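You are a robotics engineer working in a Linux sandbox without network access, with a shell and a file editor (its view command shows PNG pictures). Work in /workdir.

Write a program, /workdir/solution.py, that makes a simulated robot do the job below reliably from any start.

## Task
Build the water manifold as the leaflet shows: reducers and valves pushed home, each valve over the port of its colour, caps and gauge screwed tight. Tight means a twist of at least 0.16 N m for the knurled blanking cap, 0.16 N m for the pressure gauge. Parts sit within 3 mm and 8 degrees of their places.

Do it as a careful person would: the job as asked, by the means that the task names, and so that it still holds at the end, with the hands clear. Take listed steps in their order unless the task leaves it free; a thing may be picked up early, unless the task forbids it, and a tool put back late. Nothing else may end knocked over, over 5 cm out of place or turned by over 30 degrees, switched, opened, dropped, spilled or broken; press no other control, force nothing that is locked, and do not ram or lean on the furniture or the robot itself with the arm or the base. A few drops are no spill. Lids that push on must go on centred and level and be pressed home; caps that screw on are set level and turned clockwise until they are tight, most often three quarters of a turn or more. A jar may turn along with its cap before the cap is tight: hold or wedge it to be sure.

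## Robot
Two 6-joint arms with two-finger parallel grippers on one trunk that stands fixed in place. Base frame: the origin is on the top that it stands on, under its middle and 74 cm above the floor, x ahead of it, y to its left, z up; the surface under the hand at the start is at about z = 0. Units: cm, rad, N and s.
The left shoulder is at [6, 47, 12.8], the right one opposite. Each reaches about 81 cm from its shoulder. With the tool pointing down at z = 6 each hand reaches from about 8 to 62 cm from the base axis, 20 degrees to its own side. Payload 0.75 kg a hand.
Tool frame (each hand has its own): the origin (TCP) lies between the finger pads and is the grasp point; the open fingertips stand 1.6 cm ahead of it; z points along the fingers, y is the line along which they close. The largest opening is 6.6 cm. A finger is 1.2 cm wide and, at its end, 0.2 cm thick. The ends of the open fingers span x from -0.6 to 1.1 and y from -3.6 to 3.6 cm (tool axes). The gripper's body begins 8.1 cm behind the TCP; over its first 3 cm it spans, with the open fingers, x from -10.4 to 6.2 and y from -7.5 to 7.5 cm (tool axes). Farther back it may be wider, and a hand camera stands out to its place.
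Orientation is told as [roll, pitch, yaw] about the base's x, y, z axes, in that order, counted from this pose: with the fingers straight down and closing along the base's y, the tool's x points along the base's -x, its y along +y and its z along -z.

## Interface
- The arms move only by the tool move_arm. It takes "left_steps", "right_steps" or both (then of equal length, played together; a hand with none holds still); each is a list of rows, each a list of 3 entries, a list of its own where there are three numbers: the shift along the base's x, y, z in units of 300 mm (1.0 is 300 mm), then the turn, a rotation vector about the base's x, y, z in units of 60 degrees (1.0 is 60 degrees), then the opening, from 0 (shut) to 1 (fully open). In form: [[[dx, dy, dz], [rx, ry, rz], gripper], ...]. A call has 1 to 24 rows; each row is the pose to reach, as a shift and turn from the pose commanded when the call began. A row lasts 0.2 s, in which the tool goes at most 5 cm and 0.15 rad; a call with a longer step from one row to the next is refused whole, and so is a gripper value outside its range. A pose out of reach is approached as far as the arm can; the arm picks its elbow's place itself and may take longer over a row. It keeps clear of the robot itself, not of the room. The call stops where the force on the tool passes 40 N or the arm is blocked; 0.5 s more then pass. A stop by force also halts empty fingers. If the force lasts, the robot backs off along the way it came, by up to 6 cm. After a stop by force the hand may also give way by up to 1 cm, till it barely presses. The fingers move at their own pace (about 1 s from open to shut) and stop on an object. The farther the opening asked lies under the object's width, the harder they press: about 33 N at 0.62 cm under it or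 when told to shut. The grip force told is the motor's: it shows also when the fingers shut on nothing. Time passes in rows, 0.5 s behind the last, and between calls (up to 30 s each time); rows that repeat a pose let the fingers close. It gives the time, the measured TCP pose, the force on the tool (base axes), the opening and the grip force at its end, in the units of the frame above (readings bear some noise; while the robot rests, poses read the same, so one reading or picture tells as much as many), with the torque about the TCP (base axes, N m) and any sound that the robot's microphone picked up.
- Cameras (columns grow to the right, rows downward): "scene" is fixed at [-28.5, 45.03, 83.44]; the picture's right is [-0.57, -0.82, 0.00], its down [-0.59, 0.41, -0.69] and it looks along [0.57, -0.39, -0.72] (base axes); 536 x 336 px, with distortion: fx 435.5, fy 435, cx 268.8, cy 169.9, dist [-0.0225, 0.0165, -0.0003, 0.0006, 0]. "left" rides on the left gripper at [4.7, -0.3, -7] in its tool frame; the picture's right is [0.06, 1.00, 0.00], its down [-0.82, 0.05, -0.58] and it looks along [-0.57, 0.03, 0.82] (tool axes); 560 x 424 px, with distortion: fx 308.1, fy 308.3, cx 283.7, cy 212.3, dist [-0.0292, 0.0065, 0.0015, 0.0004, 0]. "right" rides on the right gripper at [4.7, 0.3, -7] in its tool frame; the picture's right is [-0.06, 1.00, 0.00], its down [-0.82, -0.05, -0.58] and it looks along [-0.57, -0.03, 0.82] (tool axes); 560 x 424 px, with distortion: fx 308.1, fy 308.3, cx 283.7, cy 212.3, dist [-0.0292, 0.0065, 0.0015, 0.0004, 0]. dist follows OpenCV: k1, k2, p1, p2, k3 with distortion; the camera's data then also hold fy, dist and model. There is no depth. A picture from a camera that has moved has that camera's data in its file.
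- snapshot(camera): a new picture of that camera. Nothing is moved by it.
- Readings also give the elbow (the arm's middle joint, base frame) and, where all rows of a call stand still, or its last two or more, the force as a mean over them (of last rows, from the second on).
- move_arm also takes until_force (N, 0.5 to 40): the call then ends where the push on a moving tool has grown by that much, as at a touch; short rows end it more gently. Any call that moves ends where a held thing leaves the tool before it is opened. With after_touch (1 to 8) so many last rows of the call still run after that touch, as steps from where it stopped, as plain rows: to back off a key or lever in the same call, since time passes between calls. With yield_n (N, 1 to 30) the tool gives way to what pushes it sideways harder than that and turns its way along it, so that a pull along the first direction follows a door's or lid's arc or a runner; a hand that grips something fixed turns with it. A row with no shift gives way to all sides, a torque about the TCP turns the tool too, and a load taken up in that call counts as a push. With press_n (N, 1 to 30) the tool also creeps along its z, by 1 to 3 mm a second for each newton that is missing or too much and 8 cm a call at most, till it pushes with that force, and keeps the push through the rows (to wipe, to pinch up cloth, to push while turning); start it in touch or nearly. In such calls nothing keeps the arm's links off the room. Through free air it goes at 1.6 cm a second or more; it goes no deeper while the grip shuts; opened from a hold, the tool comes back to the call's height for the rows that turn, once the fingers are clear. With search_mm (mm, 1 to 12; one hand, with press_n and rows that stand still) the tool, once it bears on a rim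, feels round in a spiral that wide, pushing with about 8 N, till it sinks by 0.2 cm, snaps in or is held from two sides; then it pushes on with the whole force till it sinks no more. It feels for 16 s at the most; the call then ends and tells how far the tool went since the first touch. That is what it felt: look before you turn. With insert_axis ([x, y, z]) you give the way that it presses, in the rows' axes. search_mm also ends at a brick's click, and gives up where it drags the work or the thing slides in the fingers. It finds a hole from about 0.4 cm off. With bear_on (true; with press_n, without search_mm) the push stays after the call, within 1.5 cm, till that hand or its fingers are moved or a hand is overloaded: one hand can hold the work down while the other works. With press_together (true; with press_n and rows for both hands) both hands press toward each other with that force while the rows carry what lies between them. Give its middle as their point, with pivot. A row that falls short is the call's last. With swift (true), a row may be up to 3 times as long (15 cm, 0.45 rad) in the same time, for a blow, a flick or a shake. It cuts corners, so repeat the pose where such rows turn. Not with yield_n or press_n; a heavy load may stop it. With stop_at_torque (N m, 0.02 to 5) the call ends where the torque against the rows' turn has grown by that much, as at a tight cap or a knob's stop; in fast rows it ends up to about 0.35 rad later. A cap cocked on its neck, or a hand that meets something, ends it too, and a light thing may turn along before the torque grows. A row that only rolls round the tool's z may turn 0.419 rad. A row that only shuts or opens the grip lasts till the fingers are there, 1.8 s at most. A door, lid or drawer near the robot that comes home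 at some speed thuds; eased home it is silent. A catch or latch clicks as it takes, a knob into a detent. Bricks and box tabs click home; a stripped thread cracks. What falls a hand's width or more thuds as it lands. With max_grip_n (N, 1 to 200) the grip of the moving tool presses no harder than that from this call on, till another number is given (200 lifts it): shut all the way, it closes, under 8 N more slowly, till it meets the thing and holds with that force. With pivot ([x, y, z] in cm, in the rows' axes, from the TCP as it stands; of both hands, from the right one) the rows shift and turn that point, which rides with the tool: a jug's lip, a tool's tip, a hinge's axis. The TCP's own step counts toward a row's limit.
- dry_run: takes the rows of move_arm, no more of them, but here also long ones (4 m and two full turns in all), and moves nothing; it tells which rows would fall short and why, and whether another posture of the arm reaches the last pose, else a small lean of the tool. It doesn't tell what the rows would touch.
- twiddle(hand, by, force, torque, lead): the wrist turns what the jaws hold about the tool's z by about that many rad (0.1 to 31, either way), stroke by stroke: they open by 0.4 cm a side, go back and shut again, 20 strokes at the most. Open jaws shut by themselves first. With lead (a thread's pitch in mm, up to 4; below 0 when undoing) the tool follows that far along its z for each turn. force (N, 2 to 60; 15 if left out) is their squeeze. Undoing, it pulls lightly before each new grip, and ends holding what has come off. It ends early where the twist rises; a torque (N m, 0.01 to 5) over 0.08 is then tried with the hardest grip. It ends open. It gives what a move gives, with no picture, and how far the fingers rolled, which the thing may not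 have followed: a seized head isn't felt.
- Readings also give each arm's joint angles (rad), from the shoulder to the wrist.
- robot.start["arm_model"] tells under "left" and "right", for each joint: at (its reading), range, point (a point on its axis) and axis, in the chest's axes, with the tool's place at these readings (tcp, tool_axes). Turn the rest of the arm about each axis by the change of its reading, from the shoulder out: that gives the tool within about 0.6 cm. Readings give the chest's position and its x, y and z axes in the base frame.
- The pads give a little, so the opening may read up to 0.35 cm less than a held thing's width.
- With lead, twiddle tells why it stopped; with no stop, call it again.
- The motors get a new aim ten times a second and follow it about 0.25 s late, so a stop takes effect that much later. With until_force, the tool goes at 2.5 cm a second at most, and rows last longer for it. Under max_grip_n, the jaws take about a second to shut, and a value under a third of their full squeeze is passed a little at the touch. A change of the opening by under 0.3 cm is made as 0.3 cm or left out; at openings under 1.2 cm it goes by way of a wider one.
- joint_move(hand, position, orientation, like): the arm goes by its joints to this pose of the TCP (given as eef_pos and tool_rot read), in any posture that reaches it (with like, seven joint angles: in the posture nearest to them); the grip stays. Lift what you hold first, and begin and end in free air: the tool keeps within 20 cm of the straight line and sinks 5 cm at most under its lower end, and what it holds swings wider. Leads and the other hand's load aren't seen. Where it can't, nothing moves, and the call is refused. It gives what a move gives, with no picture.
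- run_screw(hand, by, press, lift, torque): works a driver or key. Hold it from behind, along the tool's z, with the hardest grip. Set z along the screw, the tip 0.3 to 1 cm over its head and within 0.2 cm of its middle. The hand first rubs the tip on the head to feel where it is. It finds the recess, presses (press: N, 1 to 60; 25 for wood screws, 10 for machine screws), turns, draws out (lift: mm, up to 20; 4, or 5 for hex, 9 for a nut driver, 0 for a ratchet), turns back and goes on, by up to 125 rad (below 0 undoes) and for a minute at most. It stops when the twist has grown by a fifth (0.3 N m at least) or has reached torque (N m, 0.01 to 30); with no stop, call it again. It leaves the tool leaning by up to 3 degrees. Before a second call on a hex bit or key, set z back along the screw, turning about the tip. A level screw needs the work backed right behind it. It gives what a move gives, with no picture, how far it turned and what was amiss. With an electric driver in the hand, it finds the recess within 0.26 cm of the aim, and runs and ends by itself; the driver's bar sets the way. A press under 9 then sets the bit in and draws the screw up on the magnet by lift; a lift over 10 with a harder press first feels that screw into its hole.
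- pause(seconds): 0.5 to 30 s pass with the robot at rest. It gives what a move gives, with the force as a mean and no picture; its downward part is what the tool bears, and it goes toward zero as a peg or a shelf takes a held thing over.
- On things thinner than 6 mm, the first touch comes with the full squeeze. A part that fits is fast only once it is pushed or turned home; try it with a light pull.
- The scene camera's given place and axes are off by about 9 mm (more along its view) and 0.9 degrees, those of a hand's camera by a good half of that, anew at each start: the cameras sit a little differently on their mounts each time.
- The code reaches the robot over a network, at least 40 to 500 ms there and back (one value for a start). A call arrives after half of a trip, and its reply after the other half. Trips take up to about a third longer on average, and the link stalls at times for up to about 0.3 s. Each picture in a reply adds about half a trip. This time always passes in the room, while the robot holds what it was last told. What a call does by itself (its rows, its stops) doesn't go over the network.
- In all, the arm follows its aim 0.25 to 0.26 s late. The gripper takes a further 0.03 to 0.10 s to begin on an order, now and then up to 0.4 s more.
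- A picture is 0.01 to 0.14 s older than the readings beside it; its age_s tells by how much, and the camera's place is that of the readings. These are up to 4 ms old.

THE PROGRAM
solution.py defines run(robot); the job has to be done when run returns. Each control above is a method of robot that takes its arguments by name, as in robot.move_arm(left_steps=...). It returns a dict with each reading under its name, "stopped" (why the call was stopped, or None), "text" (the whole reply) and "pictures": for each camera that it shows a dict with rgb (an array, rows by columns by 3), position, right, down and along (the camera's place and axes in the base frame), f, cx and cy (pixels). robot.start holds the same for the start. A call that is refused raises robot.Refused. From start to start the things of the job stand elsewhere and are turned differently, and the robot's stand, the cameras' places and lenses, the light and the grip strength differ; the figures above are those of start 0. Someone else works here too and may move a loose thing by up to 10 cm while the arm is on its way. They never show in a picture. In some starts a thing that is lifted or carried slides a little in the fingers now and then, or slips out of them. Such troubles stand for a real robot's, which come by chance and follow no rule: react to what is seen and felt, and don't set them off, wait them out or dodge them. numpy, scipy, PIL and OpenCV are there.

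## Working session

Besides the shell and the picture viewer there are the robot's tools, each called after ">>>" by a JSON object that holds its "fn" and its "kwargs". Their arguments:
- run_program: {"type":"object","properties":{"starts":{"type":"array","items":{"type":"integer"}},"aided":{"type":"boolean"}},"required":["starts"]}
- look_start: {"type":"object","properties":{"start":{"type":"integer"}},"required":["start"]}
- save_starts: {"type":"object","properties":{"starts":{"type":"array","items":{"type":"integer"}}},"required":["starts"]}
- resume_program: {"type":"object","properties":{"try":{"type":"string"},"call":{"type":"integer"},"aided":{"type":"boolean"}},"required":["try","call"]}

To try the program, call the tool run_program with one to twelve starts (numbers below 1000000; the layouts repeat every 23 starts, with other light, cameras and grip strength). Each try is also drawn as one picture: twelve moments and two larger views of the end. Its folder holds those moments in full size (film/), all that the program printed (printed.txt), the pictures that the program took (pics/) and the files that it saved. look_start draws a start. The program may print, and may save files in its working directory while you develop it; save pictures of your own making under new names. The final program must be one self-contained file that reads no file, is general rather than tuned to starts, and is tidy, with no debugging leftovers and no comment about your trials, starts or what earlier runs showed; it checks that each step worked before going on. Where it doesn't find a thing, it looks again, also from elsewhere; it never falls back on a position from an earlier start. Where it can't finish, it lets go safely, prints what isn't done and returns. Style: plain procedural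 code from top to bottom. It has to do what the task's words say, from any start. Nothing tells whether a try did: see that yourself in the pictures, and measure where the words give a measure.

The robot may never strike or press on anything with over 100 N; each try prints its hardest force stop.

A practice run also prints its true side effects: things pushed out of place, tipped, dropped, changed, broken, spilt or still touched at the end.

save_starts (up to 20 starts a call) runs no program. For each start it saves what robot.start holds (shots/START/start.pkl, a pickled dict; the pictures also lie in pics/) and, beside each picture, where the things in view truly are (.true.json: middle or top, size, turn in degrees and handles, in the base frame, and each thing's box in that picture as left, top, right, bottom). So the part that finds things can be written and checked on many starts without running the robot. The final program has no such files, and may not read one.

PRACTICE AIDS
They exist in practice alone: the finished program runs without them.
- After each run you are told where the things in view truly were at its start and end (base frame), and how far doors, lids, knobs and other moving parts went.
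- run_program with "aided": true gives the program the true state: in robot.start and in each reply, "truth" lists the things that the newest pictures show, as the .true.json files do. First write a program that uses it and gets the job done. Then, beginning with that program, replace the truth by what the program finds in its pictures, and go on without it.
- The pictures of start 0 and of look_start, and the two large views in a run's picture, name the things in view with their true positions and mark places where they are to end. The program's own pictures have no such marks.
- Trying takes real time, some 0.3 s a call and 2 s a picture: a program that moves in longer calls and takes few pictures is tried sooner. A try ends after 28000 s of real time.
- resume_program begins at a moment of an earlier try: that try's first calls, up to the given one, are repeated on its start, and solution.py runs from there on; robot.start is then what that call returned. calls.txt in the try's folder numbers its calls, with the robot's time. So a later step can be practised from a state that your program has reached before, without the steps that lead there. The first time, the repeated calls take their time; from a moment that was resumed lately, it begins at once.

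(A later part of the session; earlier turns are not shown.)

```bash
cd /workdir && ls && wc -l src/* && cat mk.sh && cat src/10_arm.py
```

```text
__pycache__
lg.sh
mk.sh
pics
runs
shots
solution.py
src
start0
tmp
  253 src/10_arm.py
  169 src/20_camera.py
  119 src/30_manifold.py
  151 src/40_parts.py
  157 src/50_find.py
   89 src/60_clear.py
  140 src/70_plan.py
   98 src/75_survey.py
  183 src/80_handle.py
  183 src/85_mount.py
   30 src/90_run.py
 1572 total
#!/bin/bash
# ./mk.sh [extra files]: build solution.py from src plus extras
cd /workdir; cat src/*.py "$@" > solution.py; python -m py_compile solution.py && wc -l solution.py
import functools
import itertools

import cv2
import numpy as np
from scipy.optimize import least_squares
from scipy.spatial.transform import Rotation

# ---------------------------------------------------------------- kinematics

SIDE = {"left": 1, "right": -1}
OTHER = {"left": "right", "right": "left"}
UP = np.array([0.0, 0.0, 1.0])
TOOL_DOWN = np.diag([-1.0, 1.0, -1.0])
FLANGE = np.array([[0.0, 0.0, 1.0], [0.0, 1.0, 0.0], [-1.0, 0.0, 0.0]])
UPPER_ARM, ELBOW_OFFSET, FOREARM, HAND = 30.0, 5.955, 30.0, 19.98
JOINT_LOW = np.array([-2.9, -1.6, 0.42, -2.0, 0.25, -2.95])
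JOINT_HIGH = np.array([2.9, 1.15, 2.9, 2.0, 2.13, 2.95])
FULL_OPENING = 6.6
SHOULDER = np.eye(6)[1]
FRICTION = np.array([0.3, 0.0, 1.4, 0.11, 0.28, 0.04])  # N m a joint; the shoulder's grows with the arm's reach
SOFTNESS = np.radians([0.3, 0.35, 0.3, 1.6, 0.8, 3.0])  # rad per N m, within the friction
LOAD_SOFTNESS = np.radians([0.3, 0.15, 0.14, 1.6, 1.4, 3.0])  # and beyond it
SAG = np.radians([0.0, 0.0, 0.0, 0.0, 1.2, 0.0])


def turn(vector):
    return cv2.Rodrigues(np.asarray(vector, float))[0]


def turn_x(angle):
    return turn([angle, 0, 0])


def turn_y(angle):
    return turn([0, angle, 0])


def turn_z(angle):
    return turn([0, 0, angle])


def turn_vector(rot):
    return cv2.Rodrigues(np.ascontiguousarray(rot))[0].ravel()


def unit(vector):
    vector = np.asarray(vector, float)
    return vector / (np.linalg.norm(vector, axis=-1, keepdims=True) + 1e-12)


def frame(z, x):
    """Axes with this z, and with x as near to this x as can be."""
    z = unit(z)
    x = unit(x - z * np.dot(z, x))
    return np.c_[x, np.cross(z, x), z]


def chain(outer, inner):
    """The pose `inner`, which is told in the frame `outer`."""
    return outer[0] + outer[1] @ inner[0], outer[1] @ inner[1]


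def reverse(pose):
    return -pose[1].T @ pose[0], pose[1].T


def backed(pose, distance):
    """A tool pose drawn back along its fingers."""
    return pose[0] - distance * pose[1][:, 2], pose[1]


def shoulder(hand):
    return np.array([6.0, 47.0 * SIDE[hand], 12.8])


def links(hand, q):
    """Elbow, wrist, TCP, tool axes and joint axes at the six joint angles."""
    sign = -SIDE[hand]
    upper = turn_z(sign * q[0]) @ turn_y(q[1])
    elbow = shoulder(hand) + upper @ [ELBOW_OFFSET, 0, UPPER_ARM]
    fore = upper @ turn_y(q[2] - np.pi / 2)
    wrist = elbow + FOREARM * fore[:, 0]
    bent = fore @ turn_x(sign * q[3]) @ turn_y(q[4])
    rot = bent @ turn_x(sign * q[5]) @ FLANGE
    axes = np.array([sign * UP, upper[:, 1], upper[:, 1], sign * fore[:, 0], bent[:, 1], sign * bent[:, 0]])
    return elbow, wrist, wrist + HAND * rot[:, 2], rot, axes


def forward(hand, q):
    return links(hand, q)[2:4]


def inverse(hand, pos, rot):
    """Joint angles (elbow up, wrist bent down) for a pose; the arm stretches toward one that is too far."""
    sign = -SIDE[hand]
    wrist = pos - HAND * rot[:, 2] - shoulder(hand)
    upper, skew = np.hypot(ELBOW_OFFSET, UPPER_ARM), np.arctan2(ELBOW_OFFSET, UPPER_ARM)
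    bend = np.arccos(np.clip((wrist @ wrist - upper**2 - FOREARM**2) / (2 * upper * FOREARM), -1, 1))
    waist = np.arctan2(wrist[1], wrist[0])
    lift = np.arctan2(np.hypot(wrist[0], wrist[1]), wrist[2]) - skew
    lift -= np.arctan2(FOREARM * np.sin(bend), upper + FOREARM * np.cos(bend))
    m = (turn_z(waist) @ turn_y(lift + bend + skew - np.pi / 2)).T @ rot @ FLANGE.T
    return np.array([sign * waist, lift, bend + skew, sign * np.arctan2(m[1, 0], -m[2, 0]),
                     np.arccos(np.clip(m[0, 0], -1, 1)), sign * np.arctan2(m[0, 1], m[0, 2])])


def read_pose(reply, hand):
    rot = Rotation.from_euler("xyz", reply[hand + "_tool_rot"]).as_matrix() @ TOOL_DOWN
    return np.array(reply[hand + "_eef_pos"], float), rot


def joints(job, hand):
    """True joint angles: the readings plus the calibrated offsets."""
    return np.delete(job["reply"][hand + "_joint angles"], 2) + job[hand]["offset"]


def tool_pose(job, hand):
    return forward(hand, joints(job, hand))


def joints_for(hand, pos, rot):
    """Joint angles for a pose, or None where the arm can't take it with room to spare."""
    q = inverse(hand, np.asarray(pos, float), rot)
    return q if np.all(q > JOINT_LOW) and np.all(q < JOINT_HIGH) else None


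def joint_lag(job, hand):
    """How far each joint stands off its motor's aim, and how much of that friction alone can hold."""
    elbow, wrist, _, _, axes = links(hand, joints(job, hand))
    force, moment = job["reply"][hand + "_contact_force"], job["reply"][hand + "_moment"]
    levers = (wrist - [shoulder(hand), shoulder(hand), elbow]) / 100
    reach = np.hypot(*levers[0, :2])
    torque = np.r_[np.cross(axes[:3], levers) @ force, axes[3:] @ moment] - 1.75 * reach * SHOULDER
    friction = FRICTION + 5.0 * reach * SHOULDER
    held = np.clip(torque, -friction, friction)
    return SOFTNESS * held + LOAD_SOFTNESS * (torque - held), SOFTNESS * friction


# ---------------------------------------------------------------- moving


def send(job, hand, rows, **options):
    job["reply"] = job["robot"].move_arm(**{hand + "_steps": rows}, **options)
    job["heard"] += str(job["reply"].get("heard") or "")
    return job["reply"]


def row(job, hand, shift=(0, 0, 0), spin=(0, 0, 0)):
    return [[float(v) / 30 for v in shift], [float(v) / (np.pi / 3) for v in spin], job[hand]["opening"] / FULL_OPENING]


def motor_aim(job, hand):
    return joints(job, hand) - joint_lag(job, hand)[0]


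def rows_through(job, hand, aims):
    """Rows that take the motors' aim through these true joint angles."""
    offset = job[hand]["offset"] + SAG
    pos0, rot0 = forward(hand, motor_aim(job, hand) - offset)
    poses = [forward(hand, q - offset) for q in aims]
    return [row(job, hand, pos - pos0, turn_vector(rot @ rot0.T)) for pos, rot in poses]


def steps_between(hand, start, goal, stride=3.5):
    """Joint angles from start to goal, each a permitted row after the one before."""
    poses = [forward(hand, q) for q in np.linspace(start, goal, 9)]
    longest = max(max(np.linalg.norm(b[0] - a[0]) / stride, np.linalg.norm(turn_vector(b[1] @ a[1].T)) / 0.11)
                  for a, b in zip(poses, poses[1:]))
    return list(np.linspace(start, goal, int(8 * longest) + 2)[1:])


def follow(job, hand, waypoints, stride=3.5):
    """Take the motors' aim through joint-space waypoints."""
    aims, last = [], joints(job, hand)
    for q in waypoints:
        aims += steps_between(hand, last, q, stride)
        last = q
    aims.append(last)
    while aims:
        aims = steps_between(hand, motor_aim(job, hand), aims[0], 4.5) + aims[1:]
        if send(job, hand, rows_through(job, hand, aims[:24]))["stopped"]:
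            raise RuntimeError(f"the {hand} arm was stopped: {job['reply']['stopped']}")
        aims = aims[24:]


def nudge(job, hand, goal):
    """A short move in which each joint that has to turn is aimed past its friction."""
    start, (lag, band) = joints(job, hand), joint_lag(job, hand)
    lag, way = np.clip(lag, -1.3 * band, 1.3 * band), np.sign(goal - start)
    slack = np.maximum(band + way * lag, 0) * np.clip(abs(goal - start) / np.radians(0.12), 0, 1)
    follow(job, hand, [q - lag + way * slack for q in steps_between(hand, start, goal, 1.0)], 4.5)


def pose_error(hand, q, pos, rot):
    """How far the tool is off a pose: sideways counts in full, height and turn for less."""
    at, axes = forward(hand, q)
    return np.r_[(at - pos) * [1, 1, 0.5], 7 * turn_vector(axes @ rot.T)]


def easy_goal(hand, start, pos, rot, tolerance):
    """Joint angles for a pose nearby that leave the shoulder and elbow, which stick, alone where that will do."""
    goal = inverse(hand, pos, rot)
    slopes = np.array([pose_error(hand, goal + 1e-4 * step, pos, rot) for step in np.eye(6)]).T / 1e-4
    for still in ([1, 2], [1], [2]):
        free, change = np.delete(np.arange(6), still), np.zeros(6)
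        change[still] = (start - goal)[still]
        change[free] = np.linalg.lstsq(slopes[:, free], -slopes @ change, rcond=None)[0]
        if np.linalg.norm(slopes @ change) < min(0.7 * tolerance, 0.15):
            return goal + change
    return goal


def settle(job, hand, pos, rot, tolerance=0.13, tries=7):
    """Bring the tool straight to a pose nearby, to within the tolerance (cm) if it can; tells how far off it is."""
    for left in range(tries, -1, -1):
        off = np.linalg.norm(pose_error(hand, joints(job, hand), pos, rot))
        if off < tolerance or left == 0:
            return off
        nudge(job, hand, easy_goal(hand, joints(job, hand), pos, rot, tolerance))


def slide(job, hand, shift, tolerance=0.8):
    pos, rot = tool_pose(job, hand)
    return settle(job, hand, pos + shift, rot, tolerance, 3)


def relax(job, hand):
    """Stop pushing: leave each motor no more lag than its joint's friction holds."""
    lag, band = joint_lag(job, hand)
    if np.any(abs(lag) > 1.2 * band):
        follow(job, hand, [joints(job, hand) - np.clip(lag, -0.7 * band, 0.7 * band)])


def set_opening(job, hand, opening):
    job[hand]["opening"] = float(np.clip(opening, 0, FULL_OPENING))
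    return send(job, hand, [row(job, hand)])[hand + "_grip_width"]


def press(job, hand, force, rows, **options):
    return send(job, hand, [row(job, hand)] * rows, press_n=force, **options)


def roll(job, hand, angle, step, **options):
    """Turn the last joint alone, clockwise as seen from behind the tool where the angle is positive."""
    count = int(np.ceil(abs(angle) / step))
    axis = forward(hand, motor_aim(job, hand) - job[hand]["offset"] - SAG)[1][:, 2]
    return send(job, hand, [row(job, hand, spin=axis * angle * (k + 1) / count) for k in range(count)], **options)


def twist(job, hand):
    """The torque with which the work resists a clockwise roll."""
    return -float(np.dot(job["reply"][hand + "_moment"], tool_pose(job, hand)[1][:, 2]))
```

```bash
cd /workdir && cat src/20_camera.py src/30_manifold.py
```

```text
# ---------------------------------------------------------------- cameras

WOOD = np.array([170.0, 134.0, 90.0])


def colour_masks(rgb):
    """Which pixels have which of the job's colours."""
    warm, rich = np.log(rgb[..., 0] / rgb[..., 1]), np.log(rgb[..., 1] / rgb[..., 2])
    lit = rgb.max(-1) > 45
    red = lit & (warm > 0.6) & (rich < 0.1 + 0.4 * warm)
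    coppery = warm > np.maximum(0.3 + 0.27 * rich, 0.42)
    glint = (rgb[..., 1] > 190) & (rich > 0.25 + 1.3 * warm)
    copper = cv2.morphologyEx((lit & coppery & ~red & (rich > 0.35)).astype(np.uint8), cv2.MORPH_OPEN, np.ones((2, 2)))
    gleam = cv2.morphologyEx(copper, cv2.MORPH_CLOSE, cv2.getStructuringElement(cv2.MORPH_ELLIPSE, (21, 21))) > 0
    return dict(blue=lit & (warm < -0.08) & (rich < -0.2), green=lit & (warm < -0.25) & (rich > 0.2), red=red,
                copper=(copper > 0) | gleam & (rgb[..., 0] > 190) & ~red, gold=lit & ~coppery & (warm > -0.05) & ((rich > 0.6) | glint),
                white=(rgb[..., 2] > 85) & (abs(warm - 0.04) < 0.12) & (abs(rich - 0.08) < 0.15),
                wood=(rgb[..., 0] > 70) & ~coppery & (warm > 0.13) & (abs(rich - 0.42) < 0.16),
                dark=(rgb.max(-1) < 75) & (abs(warm - 0.08) < 0.25) & (rich < 0.45) | (rgb.max(-1) < 32))


def take_picture(job, hand):
    """A picture from a hand's camera, colour-balanced on the bench's wood, with the camera's place as told."""
    picture = job["robot"].snapshot(camera=hand)["pictures"][hand]
    rgb = cv2.GaussianBlur(picture["rgb"].astype(np.float32), (0, 0), 0.6) + 1
    r, g, b = rgb[::4, ::4].reshape(-1, 3).T
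    wood = (r > 1.1 * g) & (r < 1.5 * g) & (g > 1.25 * b) & (g < 1.75 * b) & (g > 60)
    if wood.sum() > 1500:
        job[hand]["gain"] = WOOD / np.median([r[wood], g[wood], b[wood]], axis=1)
    rgb *= job[hand]["gain"].astype(np.float32)
    u, _, v = np.linalg.svd(np.c_[picture["right"], picture["down"], picture["along"]])
    pos, rot = read_pose(job["reply"], hand)
    return dict(hand=hand, rgb=rgb, masks=colour_masks(rgb), told=(np.array(picture["position"]), u @ v),
                seat=np.r_[rot.T @ (picture["position"] - pos), turn_vector(rot.T @ u @ v)],
                width=job["reply"][hand + "_grip_width"], dist=np.array(picture["dist"], float),
                lens=np.array([[picture["f"], 0, picture["cx"]], [0, picture["fy"], picture["cy"]], [0, 0, 1]]))


def seat_camera(view, seat):
    """Reckon the joint readings from the camera's told place, which is finer than the encoders' steps."""
    rot = view["told"][1] @ turn(seat[3:]).T
    view.update(seat=seat, seat_axes=turn(seat[3:]), reading=inverse(view["hand"], view["told"][0] - rot @ seat[:3], rot))


def place_camera(view, offset, mount):
    """Set the tool's and the camera's true places from the joint offsets and the error of the camera's mount."""
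    pos, rot = view["tool"] = forward(view["hand"], view["reading"] + offset)
    view["eye"] = pos + rot @ (view["seat"][:3] + mount[:3])
    view["axes"] = rot @ turn(mount[3:]) @ view["seat_axes"]
    return view


def finger_edges(width, side, length):
    """In the tool's frame: the corners of a fingertip, and where its two long edges lie that far behind it."""
    y = width / 2 + 0.05
    return np.array([[-0.24 - 0.17 * length, y, 1.6 - length], [-0.24, y, 1.6], [0.78, y, 1.6], [0.78, y + 0.2, 1.6],
                     [0.78 + 0.18 * length, y + 0.2 + 0.5 * length, 1.6 - length]]) * [1, side, 1]


def mask_fingers(view, grow=9):
    pos, rot = view["tool"]
    mask = np.zeros(view["rgb"].shape[:2], np.uint8)
    for side in (1, -1):
        corners = np.r_[finger_edges(view["width"], side, 4.5), finger_edges(view["width"], side, 7.0)[:1]]
        pixels = project(view, corners @ rot.T + pos)
        outer = pixels[4] + 3 * (pixels[4] - pixels[3])
        cv2.fillConvexPoly(mask, cv2.convexHull(np.r_[pixels, [outer, outer + [0, 900]]].astype(np.int32)), 1)
    view["fingers"] = cv2.dilate(mask, np.ones((grow, grow)))


def mask_balls(view, balls):
    """Leave what these balls cover out of account, like the fingers."""
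    depths = (balls[:, :3] - view["eye"]) @ view["axes"][:, 2]
    for pixel, depth, radius in zip(project(view, balls[:, :3]), depths, balls[:, 3]):
        if depth > radius:
            cv2.circle(view["fingers"], np.rint(pixel).astype(int), int(view["lens"][0, 0] * radius / depth + 4), 1, -1)


def look(job, hand):
    view = take_picture(job, hand)
    seat_camera(view, job[hand]["seat"])
    mask_fingers(place_camera(view, job[hand]["offset"], job[hand]["mount"]))
    return view


def project(view, points):
    """Pixels of points in the base frame; those behind the camera land far outside the picture."""
    local = (points - view["eye"]) @ view["axes"]
    a, b = (np.clip(local[..., k] / np.maximum(local[..., 2], 1e-3), -3, 3) for k in (0, 1))
    k1, k2, p1, p2 = view["dist"][:4]
    r = a * a + b * b
    gain = 1 + k1 * r + k2 * r * r
    bent = np.stack([a * gain + 2 * p1 * a * b + p2 * (r + 2 * a * a),
                     b * gain + 2 * p2 * a * b + p1 * (r + 2 * b * b)], -1)
    return bent * np.diag(view["lens"])[:2] + view["lens"][:2, 2]


def on_level(view, pixels, height):
    """Where the rays through these pixels meet a level plane."""
    flat = cv2.undistortPoints(np.asarray(pixels, float).reshape(-1, 1, 2), view["lens"], view["dist"])[:, 0]
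    rays = np.c_[flat, np.ones(len(flat))] @ view["axes"].T
    return view["eye"] + rays * ((height - view["eye"][2]) / np.minimum(rays[:, 2], -0.05))[:, None]


def in_picture(view, pixels, margin=3):
    return np.all((pixels > margin) & (pixels < np.array(view["rgb"].shape[1::-1]) - 1 - margin), axis=-1)


def sample(image, pixels):
    grid = np.asarray(pixels, np.float32).reshape(len(pixels), -1, 2)
    values = cv2.remap(image, grid[..., 0], grid[..., 1], cv2.INTER_LINEAR)
    return values.reshape(pixels.shape[:-1] + image.shape[2:])


def blobs(mask, least=12):
    """The pixels (column, row) of each connected patch of a mask."""
    count, labels, stats, _ = cv2.connectedComponentsWithStats(mask.astype(np.uint8))
    found = []
    for k in np.flatnonzero(stats[1:, 4] >= least) + 1:
        left, top, width, height = stats[k, :4]
        found.append(np.argwhere(labels[top:top + height, left:left + width] == k)[:, ::-1] + [left, top])
    return found


def find_edges(view, pixels, inward, reach):
    """The strongest colour step near each pixel along its normal: how far off it lies, and how strong it is."""
    along = np.arange(-reach - 1, reach + 1.01, 0.5)
    profile = sample(view["rgb"], pixels[:, None] + along[:, None] * inward[:, None])
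    step = np.linalg.norm(np.sqrt(profile[:, 2:]) - np.sqrt(profile[:, :-2]), axis=2)
    best = np.clip((step * np.exp(-0.5 * (along[1:-1] / reach) ** 2)).argmax(1), 1, len(along) - 4)
    before, peak, after = (step[np.arange(len(best)), best + k] for k in (-1, 0, 1))
    fine = np.clip(0.5 * (before - after) / np.minimum(before - 2 * peak + after, -1e-6), -1, 1)
    return along[best + 1] + 0.5 * fine, peak


def fit_outline(views, outline, start, spread, reaches=(6, 4, 3, 2, 2), guess=None):
    """Fit a model's parameters to the edges in the views.

    outline(values, view) gives points on the model's outline, their tangents, and which of them the view can see.
    Returns the values, the share of the outline that met an edge, and how many points did.
    """
    start = np.array(start, float)
    values = start if guess is None else guess
    for reach in reaches:
        seen, expected = [], 0
        for view in views:
            points, tangents, visible = outline(values, view)
            pixels = project(view, points)
            normals = unit((project(view, points + 0.01 * tangents) - pixels)[:, ::-1] * [1, -1])
            visible = visible & in_picture(view, pixels) & (sample(view["fingers"], pixels) == 0)
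            off, strength = find_edges(view, pixels, normals, reach)
            use = visible & (strength > 0.25)
            expected += visible.sum()
            if use.any():
                seen.append((view, use, (pixels + off[:, None] * normals)[use], normals[use]))

        def misses(x):
            return np.concatenate([np.sum((project(view, outline(x, view)[0][use]) - edge) * normals, 1)
                                   for view, use, edge, normals in seen] + [np.zeros(0)])

        def cost(x):
            miss = misses(x) / (reach / 4)
            return np.r_[np.sign(miss) * np.sqrt(np.log1p(miss**2)), (x - start) / spread]

        values = least_squares(cost, values, x_scale=np.broadcast_to(spread, start.shape), max_nfev=8).x
    met = int(np.sum(abs(misses(values)) < 1.0))
    return values, met / max(expected, 1), met


# ---------------------------------------------------------------- the manifold

STATIONS = dict(blue=14.0, green=7.0, yellow=0.0, red=-7.0, stud=-14.0)
COLOURS = ("blue", "green", "yellow", "red")
RING_TOP, STUD_TOP, BOARD_TOP = 7.32, 6.2, 1.2


def circle(centre, radius, count):
    """Points and tangents of a level circle."""
    angles = np.linspace(0, 2 * np.pi, count, endpoint=False)
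    out = np.c_[np.cos(angles), np.sin(angles), np.zeros(count)]
    return centre + radius * out, np.cross(UP, out)


def segment(start, end, count):
    """Points and tangents along a straight edge, short of its corners."""
    start, end = np.array(start, float), np.array(end, float)
    return start + np.outer((np.arange(count) + 1) / (count + 1), end - start), np.tile(unit(end - start), (count, 1))


def joined(pieces):
    return [np.concatenate(column) for column in zip(*pieces)]


def manifold_marks():
    """The sharp edges of the manifold in its own frame: port rings, labels and screw heads."""
    pieces = [circle([x, y, 1.24], 0.37, 8) for x in (-3.8, 3.8) for y in (-18.8, 18.8)]
    for name, y in STATIONS.items():
        corners = np.array([[-1, -1, 0], [1, -1, 0], [1, 1, 0], [-1, 1, 0]]) * [0.72, 2.52, 0] + [-3.8, y, 1.22]
        pieces += [segment(corners[k - 1], corners[k], count) for k, count in enumerate((7, 3, 7, 3))]
        if name in COLOURS:
            rim, bore = circle([0, y, RING_TOP], 1.56, 24), circle([0, y, RING_TOP], 1.125, 24)
            pieces += [rim, (bore[0], -bore[1])]
    return joined(pieces)


MARKS = manifold_marks()


def on_manifold(manifold, points):
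    """Base-frame places of points in the frame of the manifold, which stands at (x, y, yaw)."""
    return np.asarray(points, float) @ turn_z(manifold[2]).T + [manifold[0], manifold[1], 0]


def manifold_outline(manifold, view):
    points, tangents = MARKS
    eye = (view["eye"] - [manifold[0], manifold[1], 0]) @ turn_z(manifold[2])
    at_bar = points + (eye - points) * ((RING_TOP - points[:, 2]) / (eye[2] - points[:, 2]))[:, None]
    wall_hidden = np.sum(np.cross(tangents, UP) * unit(eye - points), 1) < 0.08
    visible = np.where(points[:, 2] > 5, wall_hidden, np.sign(points[:, 0]) * at_bar[:, 0] > 1.5)
    return on_manifold(manifold, points), tangents @ turn_z(manifold[2]).T, visible


def finger_outline(view):
    edges = [finger_edges(view["width"], side, 3.0) for side in (1, -1)]
    points, tangents = joined([segment(edge[k], edge[k + 1], 10) for edge in edges for k in (0, 1, 3)])
    return points @ view["tool"][1].T + view["tool"][0], tangents @ view["tool"][1].T, np.ones(len(points), bool)


def port_rings(view):
    """The blue, green and red port rings in a view, as (colour, pixel of the middle)."""
    rings = []
    for colour in ("blue", "green", "red"):
        for pixels in blobs(view["masks"][colour], 40):
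            flat = on_level(view, pixels, RING_TOP - 0.1)[:, :2]
            middle = np.linalg.lstsq(np.c_[2 * flat, np.ones(len(flat))], np.sum(flat**2, 1), rcond=None)[0][:2]
            radii = np.linalg.norm(flat - middle, axis=1)
            sectors = np.unique(np.floor(np.arctan2(*(flat - middle).T) / np.pi * 6))
            if 1.1 < radii.mean() < 1.65 and radii.std() < 0.23 and len(sectors) >= 10:
                rings.append((colour, project(view, np.r_[middle, RING_TOP - 0.1])))
    return rings


def calibrate(job, views):
    """Find the manifold and, with it, each arm's joint offsets and camera mount. False if it isn't seen enough."""
    for hand in SIDE:
        job[hand]["seat"] = np.mean([view["seat"] for view in views if view["hand"] == hand], 0)
    for view in views:
        seat_camera(view, job[view["hand"]]["seat"])
        place_camera(view, np.zeros(6), np.zeros(6))
    sights = [(view, colour, pixel) for view in views for colour, pixel in port_rings(view)]
    guesses = np.array([on_level(view, pixel, RING_TOP)[0, :2] - [0, STATIONS[colour]]
                        for view, colour, pixel in sights]).reshape(-1, 2)
    if any(sum(view["hand"] == hand for view, _, _ in sights) < 4 for hand in SIDE):
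        return False
    start = np.r_[np.median(guesses, 0), np.zeros(25)]
    spread = np.r_[5, 5, 0.2, np.tile(np.r_[np.radians([2.5] * 6), [0.5] * 3, np.radians([0.5] * 3)], 2)]

    def placed(values, view):
        own = values[3:15] if view["hand"] == "left" else values[15:]
        return place_camera(view, own[:6], own[6:])

    def ring_cost(values):
        miss = np.concatenate([project(placed(values, view), on_manifold(values, [0, STATIONS[colour], RING_TOP - 0.1]))
                               - pixel for view, colour, pixel in sights]) / 2
        return np.r_[np.sign(miss) * np.sqrt(2 * np.hypot(1, miss) - 2), (values - start) / spread]

    def outline(values, view):
        placed(values, view)
        return finger_outline(view) if "only_fingers" in view else manifold_outline(values, view)

    rough = least_squares(ring_cost, start, x_scale=spread, max_nfev=60).x
    near = [view for view in views if in_picture(view, project(view, outline(rough, view)[0])).sum() > 30]
    for view in views:
        mask_fingers(placed(rough, view), 25)
    values = fit_outline(near, outline, start, spread, (6, 4, 3), rough)[0]
    for hand in SIDE:
        own = [view for view in views if view["hand"] == hand]
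        fingers = np.median([view["rgb"] for view in own], 0)
        near += [dict(own[0], rgb=fingers, fingers=0 * own[0]["fingers"], only_fingers=True)] * 2
    values, share, _ = fit_outline(near, outline, start, spread, (10, 5, 3, 2, 2), values)
    job["manifold"] = values[:3]
    for hand, own in (("left", values[3:15]), ("right", values[15:])):
        job[hand].update(offset=own[:6], mount=own[6:])
    for view in views:
        mask_fingers(placed(values, view))
    return share
```

```bash
cd /workdir && cat src/40_parts.py src/50_find.py
```

```text
# ---------------------------------------------------------------- the parts

# Each part's frame has its origin in the middle and z toward its upper end; a valve's lever is on its +x side.
# A shape is a list of cylinders on that axis: (from z, to z, radius).
# "plugged" is what shows of a reducer in its port, and "capped" is a valve with its cap on.
SHAPES = dict(reducer=[(-3.66, 0.11, 1.08), (0.43, 3.7, 0.735)], plugged=[(-1.35, 0.11, 1.08), (0.43, 3.7, 0.735)],
              valve=[(-2.76, 1.6, 1.335), (1.6, 2.82, 1.28)], cap=[(-0.8, 0.55, 1.7), (0.55, 0.8, 1.585)],
              capped=[(-2.76, 1.6, 1.335), (1.6, 2.95, 1.7), (2.95, 3.2, 1.585)], gauge=[(-0.5, 1.6, 2.5)])
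TOP_WIDTH = dict(reducer=1.5, valve=2.6, cap=3.2, gauge=5.0)  # what the fingers span on a part's upper end
TOP_MARK = dict(reducer=0.605, plugged=0.605, valve=0.8, gauge=2.22)  # radius of the bore or dial in the upper face
LEVER = np.array([[2.05, -0.66, -1.41], [2.64, 0.66, 1.19]])
WITH_LEVER, LYING, ALIKE = ("valve", "capped"), ("reducer", "valve"), ("reducer", "cap")
LEVER_DROOP = np.radians(13)
REST_HEIGHT = dict(reducer=1.1, valve=1.35, cap=0.8, gauge=1.6)
PAINT = dict(blue="blue", green="green", red="red", yellow="gold", reducer="copper", cap="gold", gauge="white")


def kind_of(name):
    return "valve" if name in COLOURS else name


def label(name):
    return name + " valve" if name in COLOURS else name


def inside_part(kind, points, shrink=0.05):
    radius, z = np.hypot(points[..., 0], points[..., 1]), points[..., 2]
    inside = np.any([(radius < r - shrink) & (z > low + shrink) & (z < high - shrink)
                     for low, high, r in SHAPES[kind]], 0)
    if kind in WITH_LEVER:
        inside |= np.all((points > LEVER[0] + shrink) & (points < LEVER[1] - shrink), -1)
    return inside


def part_outline(kind, pos, rot, view):
    """The rims, flanks and lever edges of a part at a pose, and which of them the part itself doesn't hide."""
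    eye = (view["eye"] - pos) @ rot
    far = np.hypot(eye[0], eye[1])
    pieces = [circle([0, 0, SHAPES[kind][-1][1]], TOP_MARK[kind], 32)] if kind in TOP_MARK else []
    for low, high, radius in SHAPES[kind]:
        pieces += [circle([0, 0, z], radius - 0.03, 28) for z in (low, high)]
        for side in (1, -1):
            angle = np.arctan2(eye[1], eye[0]) + side * np.arccos(min(radius / far, 1))
            x, y = radius * np.cos(angle), radius * np.sin(angle)
            pieces.append(segment([x, y, low], [x, y, high], int(5 * (high - low))))
    if kind in WITH_LEVER:
        for x in LEVER[:, 0]:
            corners = [[x, LEVER[j, 1], LEVER[k, 2]] for j, k in ((0, 0), (1, 0), (1, 1), (0, 1))]
            pieces += [segment(corners[k - 1], corners[k], count) for k, count in enumerate((10, 4, 10, 4))]
    points, tangents = joined(pieces)
    sight = unit(eye - points)
    rays = points[:, None] + np.array([0.15, 0.3, 0.6, 1.0, 1.5, 2.2, 3.0, 4.0])[:, None] * sight[:, None]
    visible = ~inside_part(kind, rays).any(1) & (abs(np.sum(tangents * sight, 1)) < 0.96)
    if kind in ("reducer", "plugged") and eye[2] > 6:  # seen end on, the thin rim would be taken for the bore's edge
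        visible &= (points[:, 2] < 3.69) | (np.hypot(points[:, 0], points[:, 1]) < 0.65)
    return points @ rot.T + pos, tangents @ rot.T, visible


def colour_scorer(view, name, kind):
    """A function that tells, for a pose, by how many pixels the part's colours prevail in its silhouette, and of how many."""
    free = (view["fingers"] == 0) & ~view["masks"]["dark"]
    body, top = (free * (2.0 * view["masks"][paint] - 1) for paint in (PAINT[name], "gold" if kind == "capped" else "white"))
    shape = [(1.6, 1.6, 2.22)] if kind == "gauge" else SHAPES[kind]
    solids = [(np.r_[circle([0, 0, low], radius, 14)[0], circle([0, 0, high], radius, 14)[0]], 2 if k and kind in WITH_LEVER else 1)
              for k, (low, high, radius) in enumerate(shape)]
    if kind in WITH_LEVER:
        solids.append((np.array(list(itertools.product(*LEVER.T))), 1))
    if kind in TOP_MARK and kind != "gauge":
        solids.append((circle([0, 0, shape[-1][1]], TOP_MARK[kind], 14)[0], 0))

    def score(pos, rot):
        labels, eye = np.zeros(free.shape, np.uint8), (view["eye"] - pos) @ rot
        for corners, paint in sorted(solids, key=lambda solid: -np.linalg.norm(solid[0].mean(0) - eye)):
            hull = cv2.convexHull(np.rint(4 * project(view, corners @ rot.T + pos)).astype(np.int32))
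            cv2.fillConvexPoly(labels, hull, paint, shift=2)
        column, line, width, height = cv2.boundingRect(labels)
        window = np.s_[line:line + height, column:column + width]
        labels = labels[window]
        return body[window][labels == 1].sum() + top[window][labels == 2].sum(), np.count_nonzero(labels[free[window]]) + 1

    return score


def edge_scorer(view, kind, pose, blur):
    """A function that tells, for many small shifts and turns of a part at once, how well its outline lies on edges."""
    points, tangents, visible = part_outline(kind, *pose, view)
    points, tangents = points[visible], tangents[visible]
    nx, ny = (unit(project(view, points + 0.01 * tangents) - project(view, points))[:, ::-1] * [1, -1]).T
    smooth = cv2.GaussianBlur(np.sqrt(view["rgb"]), (0, 0), blur)
    gx, gy = (cv2.Sobel(smooth, -1, dx, 1 - dx) * blur / 8 for dx in (1, 0))
    slopes = np.dstack([np.sum(a * b, 2) for a, b in ((gx, gx), (gx, gy), (gy, gy))])
    slopes[view["fingers"] > 0] = 0.03, 0, 0.03

    def score(shifts, turns):
        moved = (points - pose[0]) @ Rotation.from_rotvec(-turns).as_matrix() + (pose[0] + shifts)[:, None]
        across = np.sum(sample(slopes, project(view, moved)) * np.c_[nx * nx, 2 * nx * ny, ny * ny], 2)
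        return np.mean(across / (across + 0.08), 1)

    return score


def best_guess(rate, spread, count):
    """The values with the highest rating, sought by drawing ever closer round the best so far."""
    draws, centre, scatter = np.random.default_rng(0), np.zeros(len(spread)), 1.2 * spread
    for _ in range(6):
        tries = np.r_[[centre], centre + scatter * draws.standard_normal((count, len(spread)))]
        best = tries[np.argsort(0.003 * np.sum((tries / spread) ** 2, 1) - rate(tries))[:8]]
        centre, scatter = best[0], 0.6 * best.std(0) + 0.3 * scatter
    return centre


def locate(view, name, pose, axes, shift, tilt, kind=None):
    """A part's pose in a view, from a guess that is off by about so many cm and degrees on the given axes.

    Also returns how sure it is, from 0 to 1: the share of the outline that meets an edge, if the colours agree.
    """
    def moved(values):
        return pose[0] + axes @ values[:3], turn(axes @ values[3:]) @ pose[1]

    def outline(values, view):
        return part_outline(kind, *moved(values), view)

    kind, spread = kind or kind_of(name), np.r_[shift, np.radians(tilt)]
    colours, edges = colour_scorer(view, name, kind), edge_scorer(view, kind, pose, 2.0)
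    area, fits = colours(*pose)[1], [(-9.0, pose, 0.0)]
    for guess in (best_guess(lambda tries: [colours(*moved(values))[0] / area for values in tries], spread, 70),
                  best_guess(lambda tries: edges(tries[:, :3] @ axes.T, tries[:, 3:] @ axes.T), spread, 1200), np.zeros(6)):
        values, share, met = fit_outline([view], outline, np.zeros(6), spread, (5, 3, 2, 2), guess)
        agreement = np.divide(*colours(*moved(values)))
        if met > 15 and agreement > -0.2:
            fits.append((share + 0.3 * agreement - 0.003 * np.sum((values / spread) ** 2), moved(values), share))
    return max(fits, key=lambda fit: fit[0])[1:]


def resting_pose(kind, place, heading, side=1):
    """A part on the bench: caps and the gauge stand, the others lie with their upper end along the heading."""
    pos = np.r_[place[:2], REST_HEIGHT[kind]]
    if kind in ("cap", "gauge"):
        return pos, np.eye(3)
    droop = LEVER_DROOP if kind == "valve" else 0.0
    lever = np.array([0, side * np.cos(droop), -np.sin(droop)])
    return pos, turn_z(heading) @ np.c_[lever, np.cross([1, 0, 0], lever), [1, 0, 0]]


def locate_resting(view, part):
    kind = kind_of(part["name"])
    along = unit(part["pose"][1][:, 2 if kind in LYING else 0] * [1, 1, 0])
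    tilt = dict(reducer=[0.01, 0.1, 5], valve=[1, 0.1, 5]).get(kind, [0.01] * 3)
    return locate(view, part["name"], part["pose"], np.c_[along, np.cross(UP, along), UP], [0.3, 0.3, 0.03], tilt)


# ---------------------------------------------------------------- finding things

BENCH = (-8.0, 68.0, -60.0, 60.0)


def level_grid(area, cell, height):
    xs, ys = np.arange(area[0], area[1], cell), np.arange(area[2], area[3], cell)
    return np.stack(np.broadcast_arrays(xs[:, None], ys[None], float(height)), -1)


def crosses_box(points, eye, low, high):
    """Whether the line from each point to the eye passes through a box."""
    step = eye - points + 1e-9
    near, far = (low - points) / step, (high - points) / step
    return np.maximum(np.minimum(near, far).max(-1), 0) < np.minimum(np.maximum(near, far).min(-1), 1)


def top_view(job, views, grid):
    """For each colour, the share of the views that show it at each point of a level grid; NaN where none sees it."""
    names = ("blue", "green", "red", "copper", "gold", "white", "wood")
    total, weight = np.zeros(grid.shape[:2] + (len(names),), np.float32), np.zeros(grid.shape[:2], np.float32)
    centre, axes = np.r_[job["manifold"][:2], 0], turn_z(job["manifold"][2])
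    bulk = np.array([2.9, 19, 16.8] if job["mounted"] else [2.2, 19, 7.6])
    for view in views:
        pixels = project(view, grid)
        cells = in_picture(view, pixels)
        points, (columns, rows) = grid[cells], np.rint(pixels[cells]).astype(int).T
        hidden = crosses_box((points - centre) @ axes, (view["eye"] - centre) @ axes, -bulk * [1, 1, 0], bulk)
        sight = view["eye"] - points
        worth = (~hidden & (view["fingers"][rows, columns] == 0)) * sight[:, 2] ** 3 / np.sum(sight**2, 1) ** 2.5
        total[cells] += worth[:, None] * np.stack([view["masks"][name][rows, columns] for name in names], 1)
        weight[cells] += worth * np.where(view["masks"]["dark"][rows, columns], 0.3, 1)
    return {name: total[..., k] / np.where(weight > 0, weight, np.nan) for k, name in enumerate(names)}


def stencils(kind, heading, cell):
    """A resting part seen from above: the cells of its colour, of its white neck, and around it."""
    reach = int(5.0 / cell)
    x, y = np.mgrid[-reach:reach + 1, -reach:reach + 1] * cell
    along, across = x * np.cos(heading) + y * np.sin(heading), abs(y * np.cos(heading) - x * np.sin(heading))
    if kind in ("cap", "gauge"):
        out = np.hypot(x, y) - (1.6 if kind == "cap" else 2.2)
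    else:
        out = np.min([np.maximum(abs(along - (low + high) / 2) - (high - low) / 2, across - radius)
                      for low, high, radius in SHAPES[kind]], 0)
    neck = (kind == "valve") & (along > 1.6)
    return [(mask / max(mask.sum(), 1)).astype(np.float32)
            for mask in ((out < 0) & ~neck, (out < 0) & neck, (out > 0) & (out < 0.7))]


def best_matches(maps, name, cell, count):
    """The places and headings where a part's stencil fits the top view best, as (score, row, column, heading)."""
    kind = kind_of(name)
    own, white = np.nan_to_num(maps[PAINT[name]], nan=0.3), np.nan_to_num(maps["white"], nan=0.3)
    headings = np.radians(np.arange(0, 360, 7.5)) if kind in ("reducer", "valve") else [0.0]
    shapes = [stencils(kind, heading, cell) for heading in headings]
    found, reach = [], len(shapes[0][0]) // 2
    for pixels in blobs(np.nan_to_num(maps[PAINT[name]]) > 0.5, int(1.5 / cell**2)):
        (left, top), (right, bottom) = np.maximum(pixels.min(0) - reach, 0), pixels.max(0) + reach + 1
        window = np.s_[top:bottom, left:right]
        scores = np.array([cv2.filter2D(own[window], -1, body - neck - around) if kind != "valve" else
                           cv2.filter2D(own[window], -1, 0.8 * body - 0.2 * neck - 0.6 * around)
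                           + cv2.filter2D(white[window], -1, 0.45 * neck - 0.4 * around) - 0.2
                           for body, neck, around in shapes])
        for _ in range(count):
            k, i, j = np.unravel_index(scores.argmax(), scores.shape)
            found.append((scores[k, i, j], top + i, left + j, headings[k]))
            scores[:, max(i - reach // 3, 0):i + reach // 3 + 1, max(j - reach // 3, 0):j + reach // 3 + 1] = -1
    return sorted(found, reverse=True)


def spine(part, step=0.5):
    """Balls (x, y, z, radius) that together fill out a part."""
    pos, rot = part["pose"]
    kind = kind_of(part["name"])
    if kind in ("cap", "gauge"):
        low, high, radius = SHAPES[kind][0][0], SHAPES[kind][-1][1], TOP_WIDTH[kind] / 2
        half = (high - low) / 2
        balls = [[*point, 1.15 * half] for point in circle([0, 0, low + half], radius - half, 12)[0]]
    else:
        balls = [[0, 0, z, radius + 0.05] for low, high, radius in SHAPES[kind]
                 for z in np.arange(low + 0.5 * radius, high - 0.5 * radius + step / 2, step)]
    if kind == "valve":
        balls += [[2.3, y, z, 0.45] for y in (-0.35, 0.35) for z in (-1, -0.35, 0.35, 1)]
    balls = np.array(balls)
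    return np.c_[balls[:, :3] @ rot.T + pos, balls[:, 3]]


def gap_between(balls, others):
    return np.min(np.linalg.norm(balls[:, None, :3] - others[:, :3], axis=2) - balls[:, 3:] - others[:, 3])


def find_parts(job, views, area=BENCH, cell=0.2):
    """The loose parts that the views show in an area of the bench, the best matches first."""
    grid = level_grid(area, cell, 1.25)
    low, high = top_view(job, views, grid), top_view(job, views, grid + 1.95 * UP)
    matches = [(score + 0.15 * (name in COLOURS), name, grid[i, j], heading) for name in PAINT
               for score, i, j, heading in best_matches(high if name == "gauge" else low, name, cell,
                                                        2 if name in ("reducer", "cap") else 1) if score > 0.45]

    def share(colour, points):
        values = sample(low[colour], (points[:, 1::-1] - grid[0, 0, 1::-1]) / cell)
        return np.mean(values[np.isfinite(values)]) if np.isfinite(values).any() else 0.0

    parts = []
    for score, name, place, heading in sorted(matches, key=lambda match: -match[0]):
        part = max((dict(name=name, score=score, pose=resting_pose(kind_of(name), place, heading, side))
                    for side in (1, -1)), key=lambda option: share(PAINT[name], spine(option)[-8:]))
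        on_bench = share("wood", circle(place, 4.2, 36)[0]) > 0.4 and box_gap(job["scenery"], np.r_[place, 0][None]) > 0
        if on_bench and all(gap_between(spine(part), spine(other)) > -0.7 for other in parts):
            parts.append(part)
    return parts


def box(centre, half, axes=np.eye(3), rounding=0.0):
    return np.array(centre, float), np.array(half, float), axes, rounding


def box_gap(boxes, balls):
    """The least distance from any of the balls to any of the boxes."""
    centres, halves, axes, roundings = (np.array(column) for column in zip(*boxes))
    out = abs((balls[None, :, :3] - centres[:, None]) @ axes) - halves[:, None]
    distance = np.linalg.norm(np.maximum(out, 0), axis=2) + np.minimum(out.max(2), 0)
    return np.min(distance - roundings[:, None] - balls[:, 3])


STAND = [box([0, 0, -10], [200, 200, 10.1]), box([0, 0, 0], [0, 0, 90], rounding=2.6), box([0, 0, 2], [0, 0, 3], rounding=4.6),
         *(box(shoulder(hand) * [1, 1, 0], [7, 7, 0], rounding=3.0) for hand in SIDE),
         *(box(shoulder(hand) * [1, 1, 0], [0, 0, 13], rounding=6.5) for hand in SIDE)]
UNSEEN_LEAFLET = box([60.2, 0, 9.6], [10, 36, 15], turn_y(np.radians(24)))


def find_scenery(job, views, cell=0.4):
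    """Boxes round the bench, the robot's stand, the leaflet and the carton."""
    boxes = list(STAND)
    grid = level_grid((36, 72, -58, 58), cell, 0)
    maps = [top_view(job, [view], grid) for view in views]
    covered = ~np.any([m["wood"] > 0.5 for m in maps], 0) & np.any([np.isfinite(m["wood"]) for m in maps], 0)
    white, green = (np.any([m[colour] > 0.5 for m in maps], 0) & covered for colour in ("white", "green"))
    offsets = level_grid((-10, 10.1, -24, 24.1), cell, 0)
    fronts = []
    for yaw in np.radians(np.arange(-24, 25, 2)):
        depth, across, _ = np.moveaxis(offsets @ turn_z(yaw), -1, 0)
        strip = np.sign(depth) * (abs(depth) < 2.5) * (abs(across) < 21)
        scores = cv2.filter2D(white.astype(np.float32), -1, strip / np.sum(strip > 0), borderType=cv2.BORDER_CONSTANT)
        fronts.append((scores.max(), yaw, scores.argmax()))
    score, yaw, index = max(fronts)
    face = turn_z(yaw) @ turn_y(np.radians(24))
    boxes.append(box(grid.reshape(-1, 3)[index] + face @ [10, 0, 15], [10.4, 21.7, 15], face) if score > 0.3 else UNSEEN_LEAFLET)
    for pixels in blobs(cv2.dilate(green.astype(np.uint8), np.ones((3, 3))), 60):
        points = grid[pixels[:, 1], pixels[:, 0]]
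        low, high = points.min(0), points.max(0) + [5, 0, 11]
        if np.ptp(points, axis=0).max() > 9:
            boxes.append(box((low + high) / 2, (high - low) / 2))
    return boxes
```

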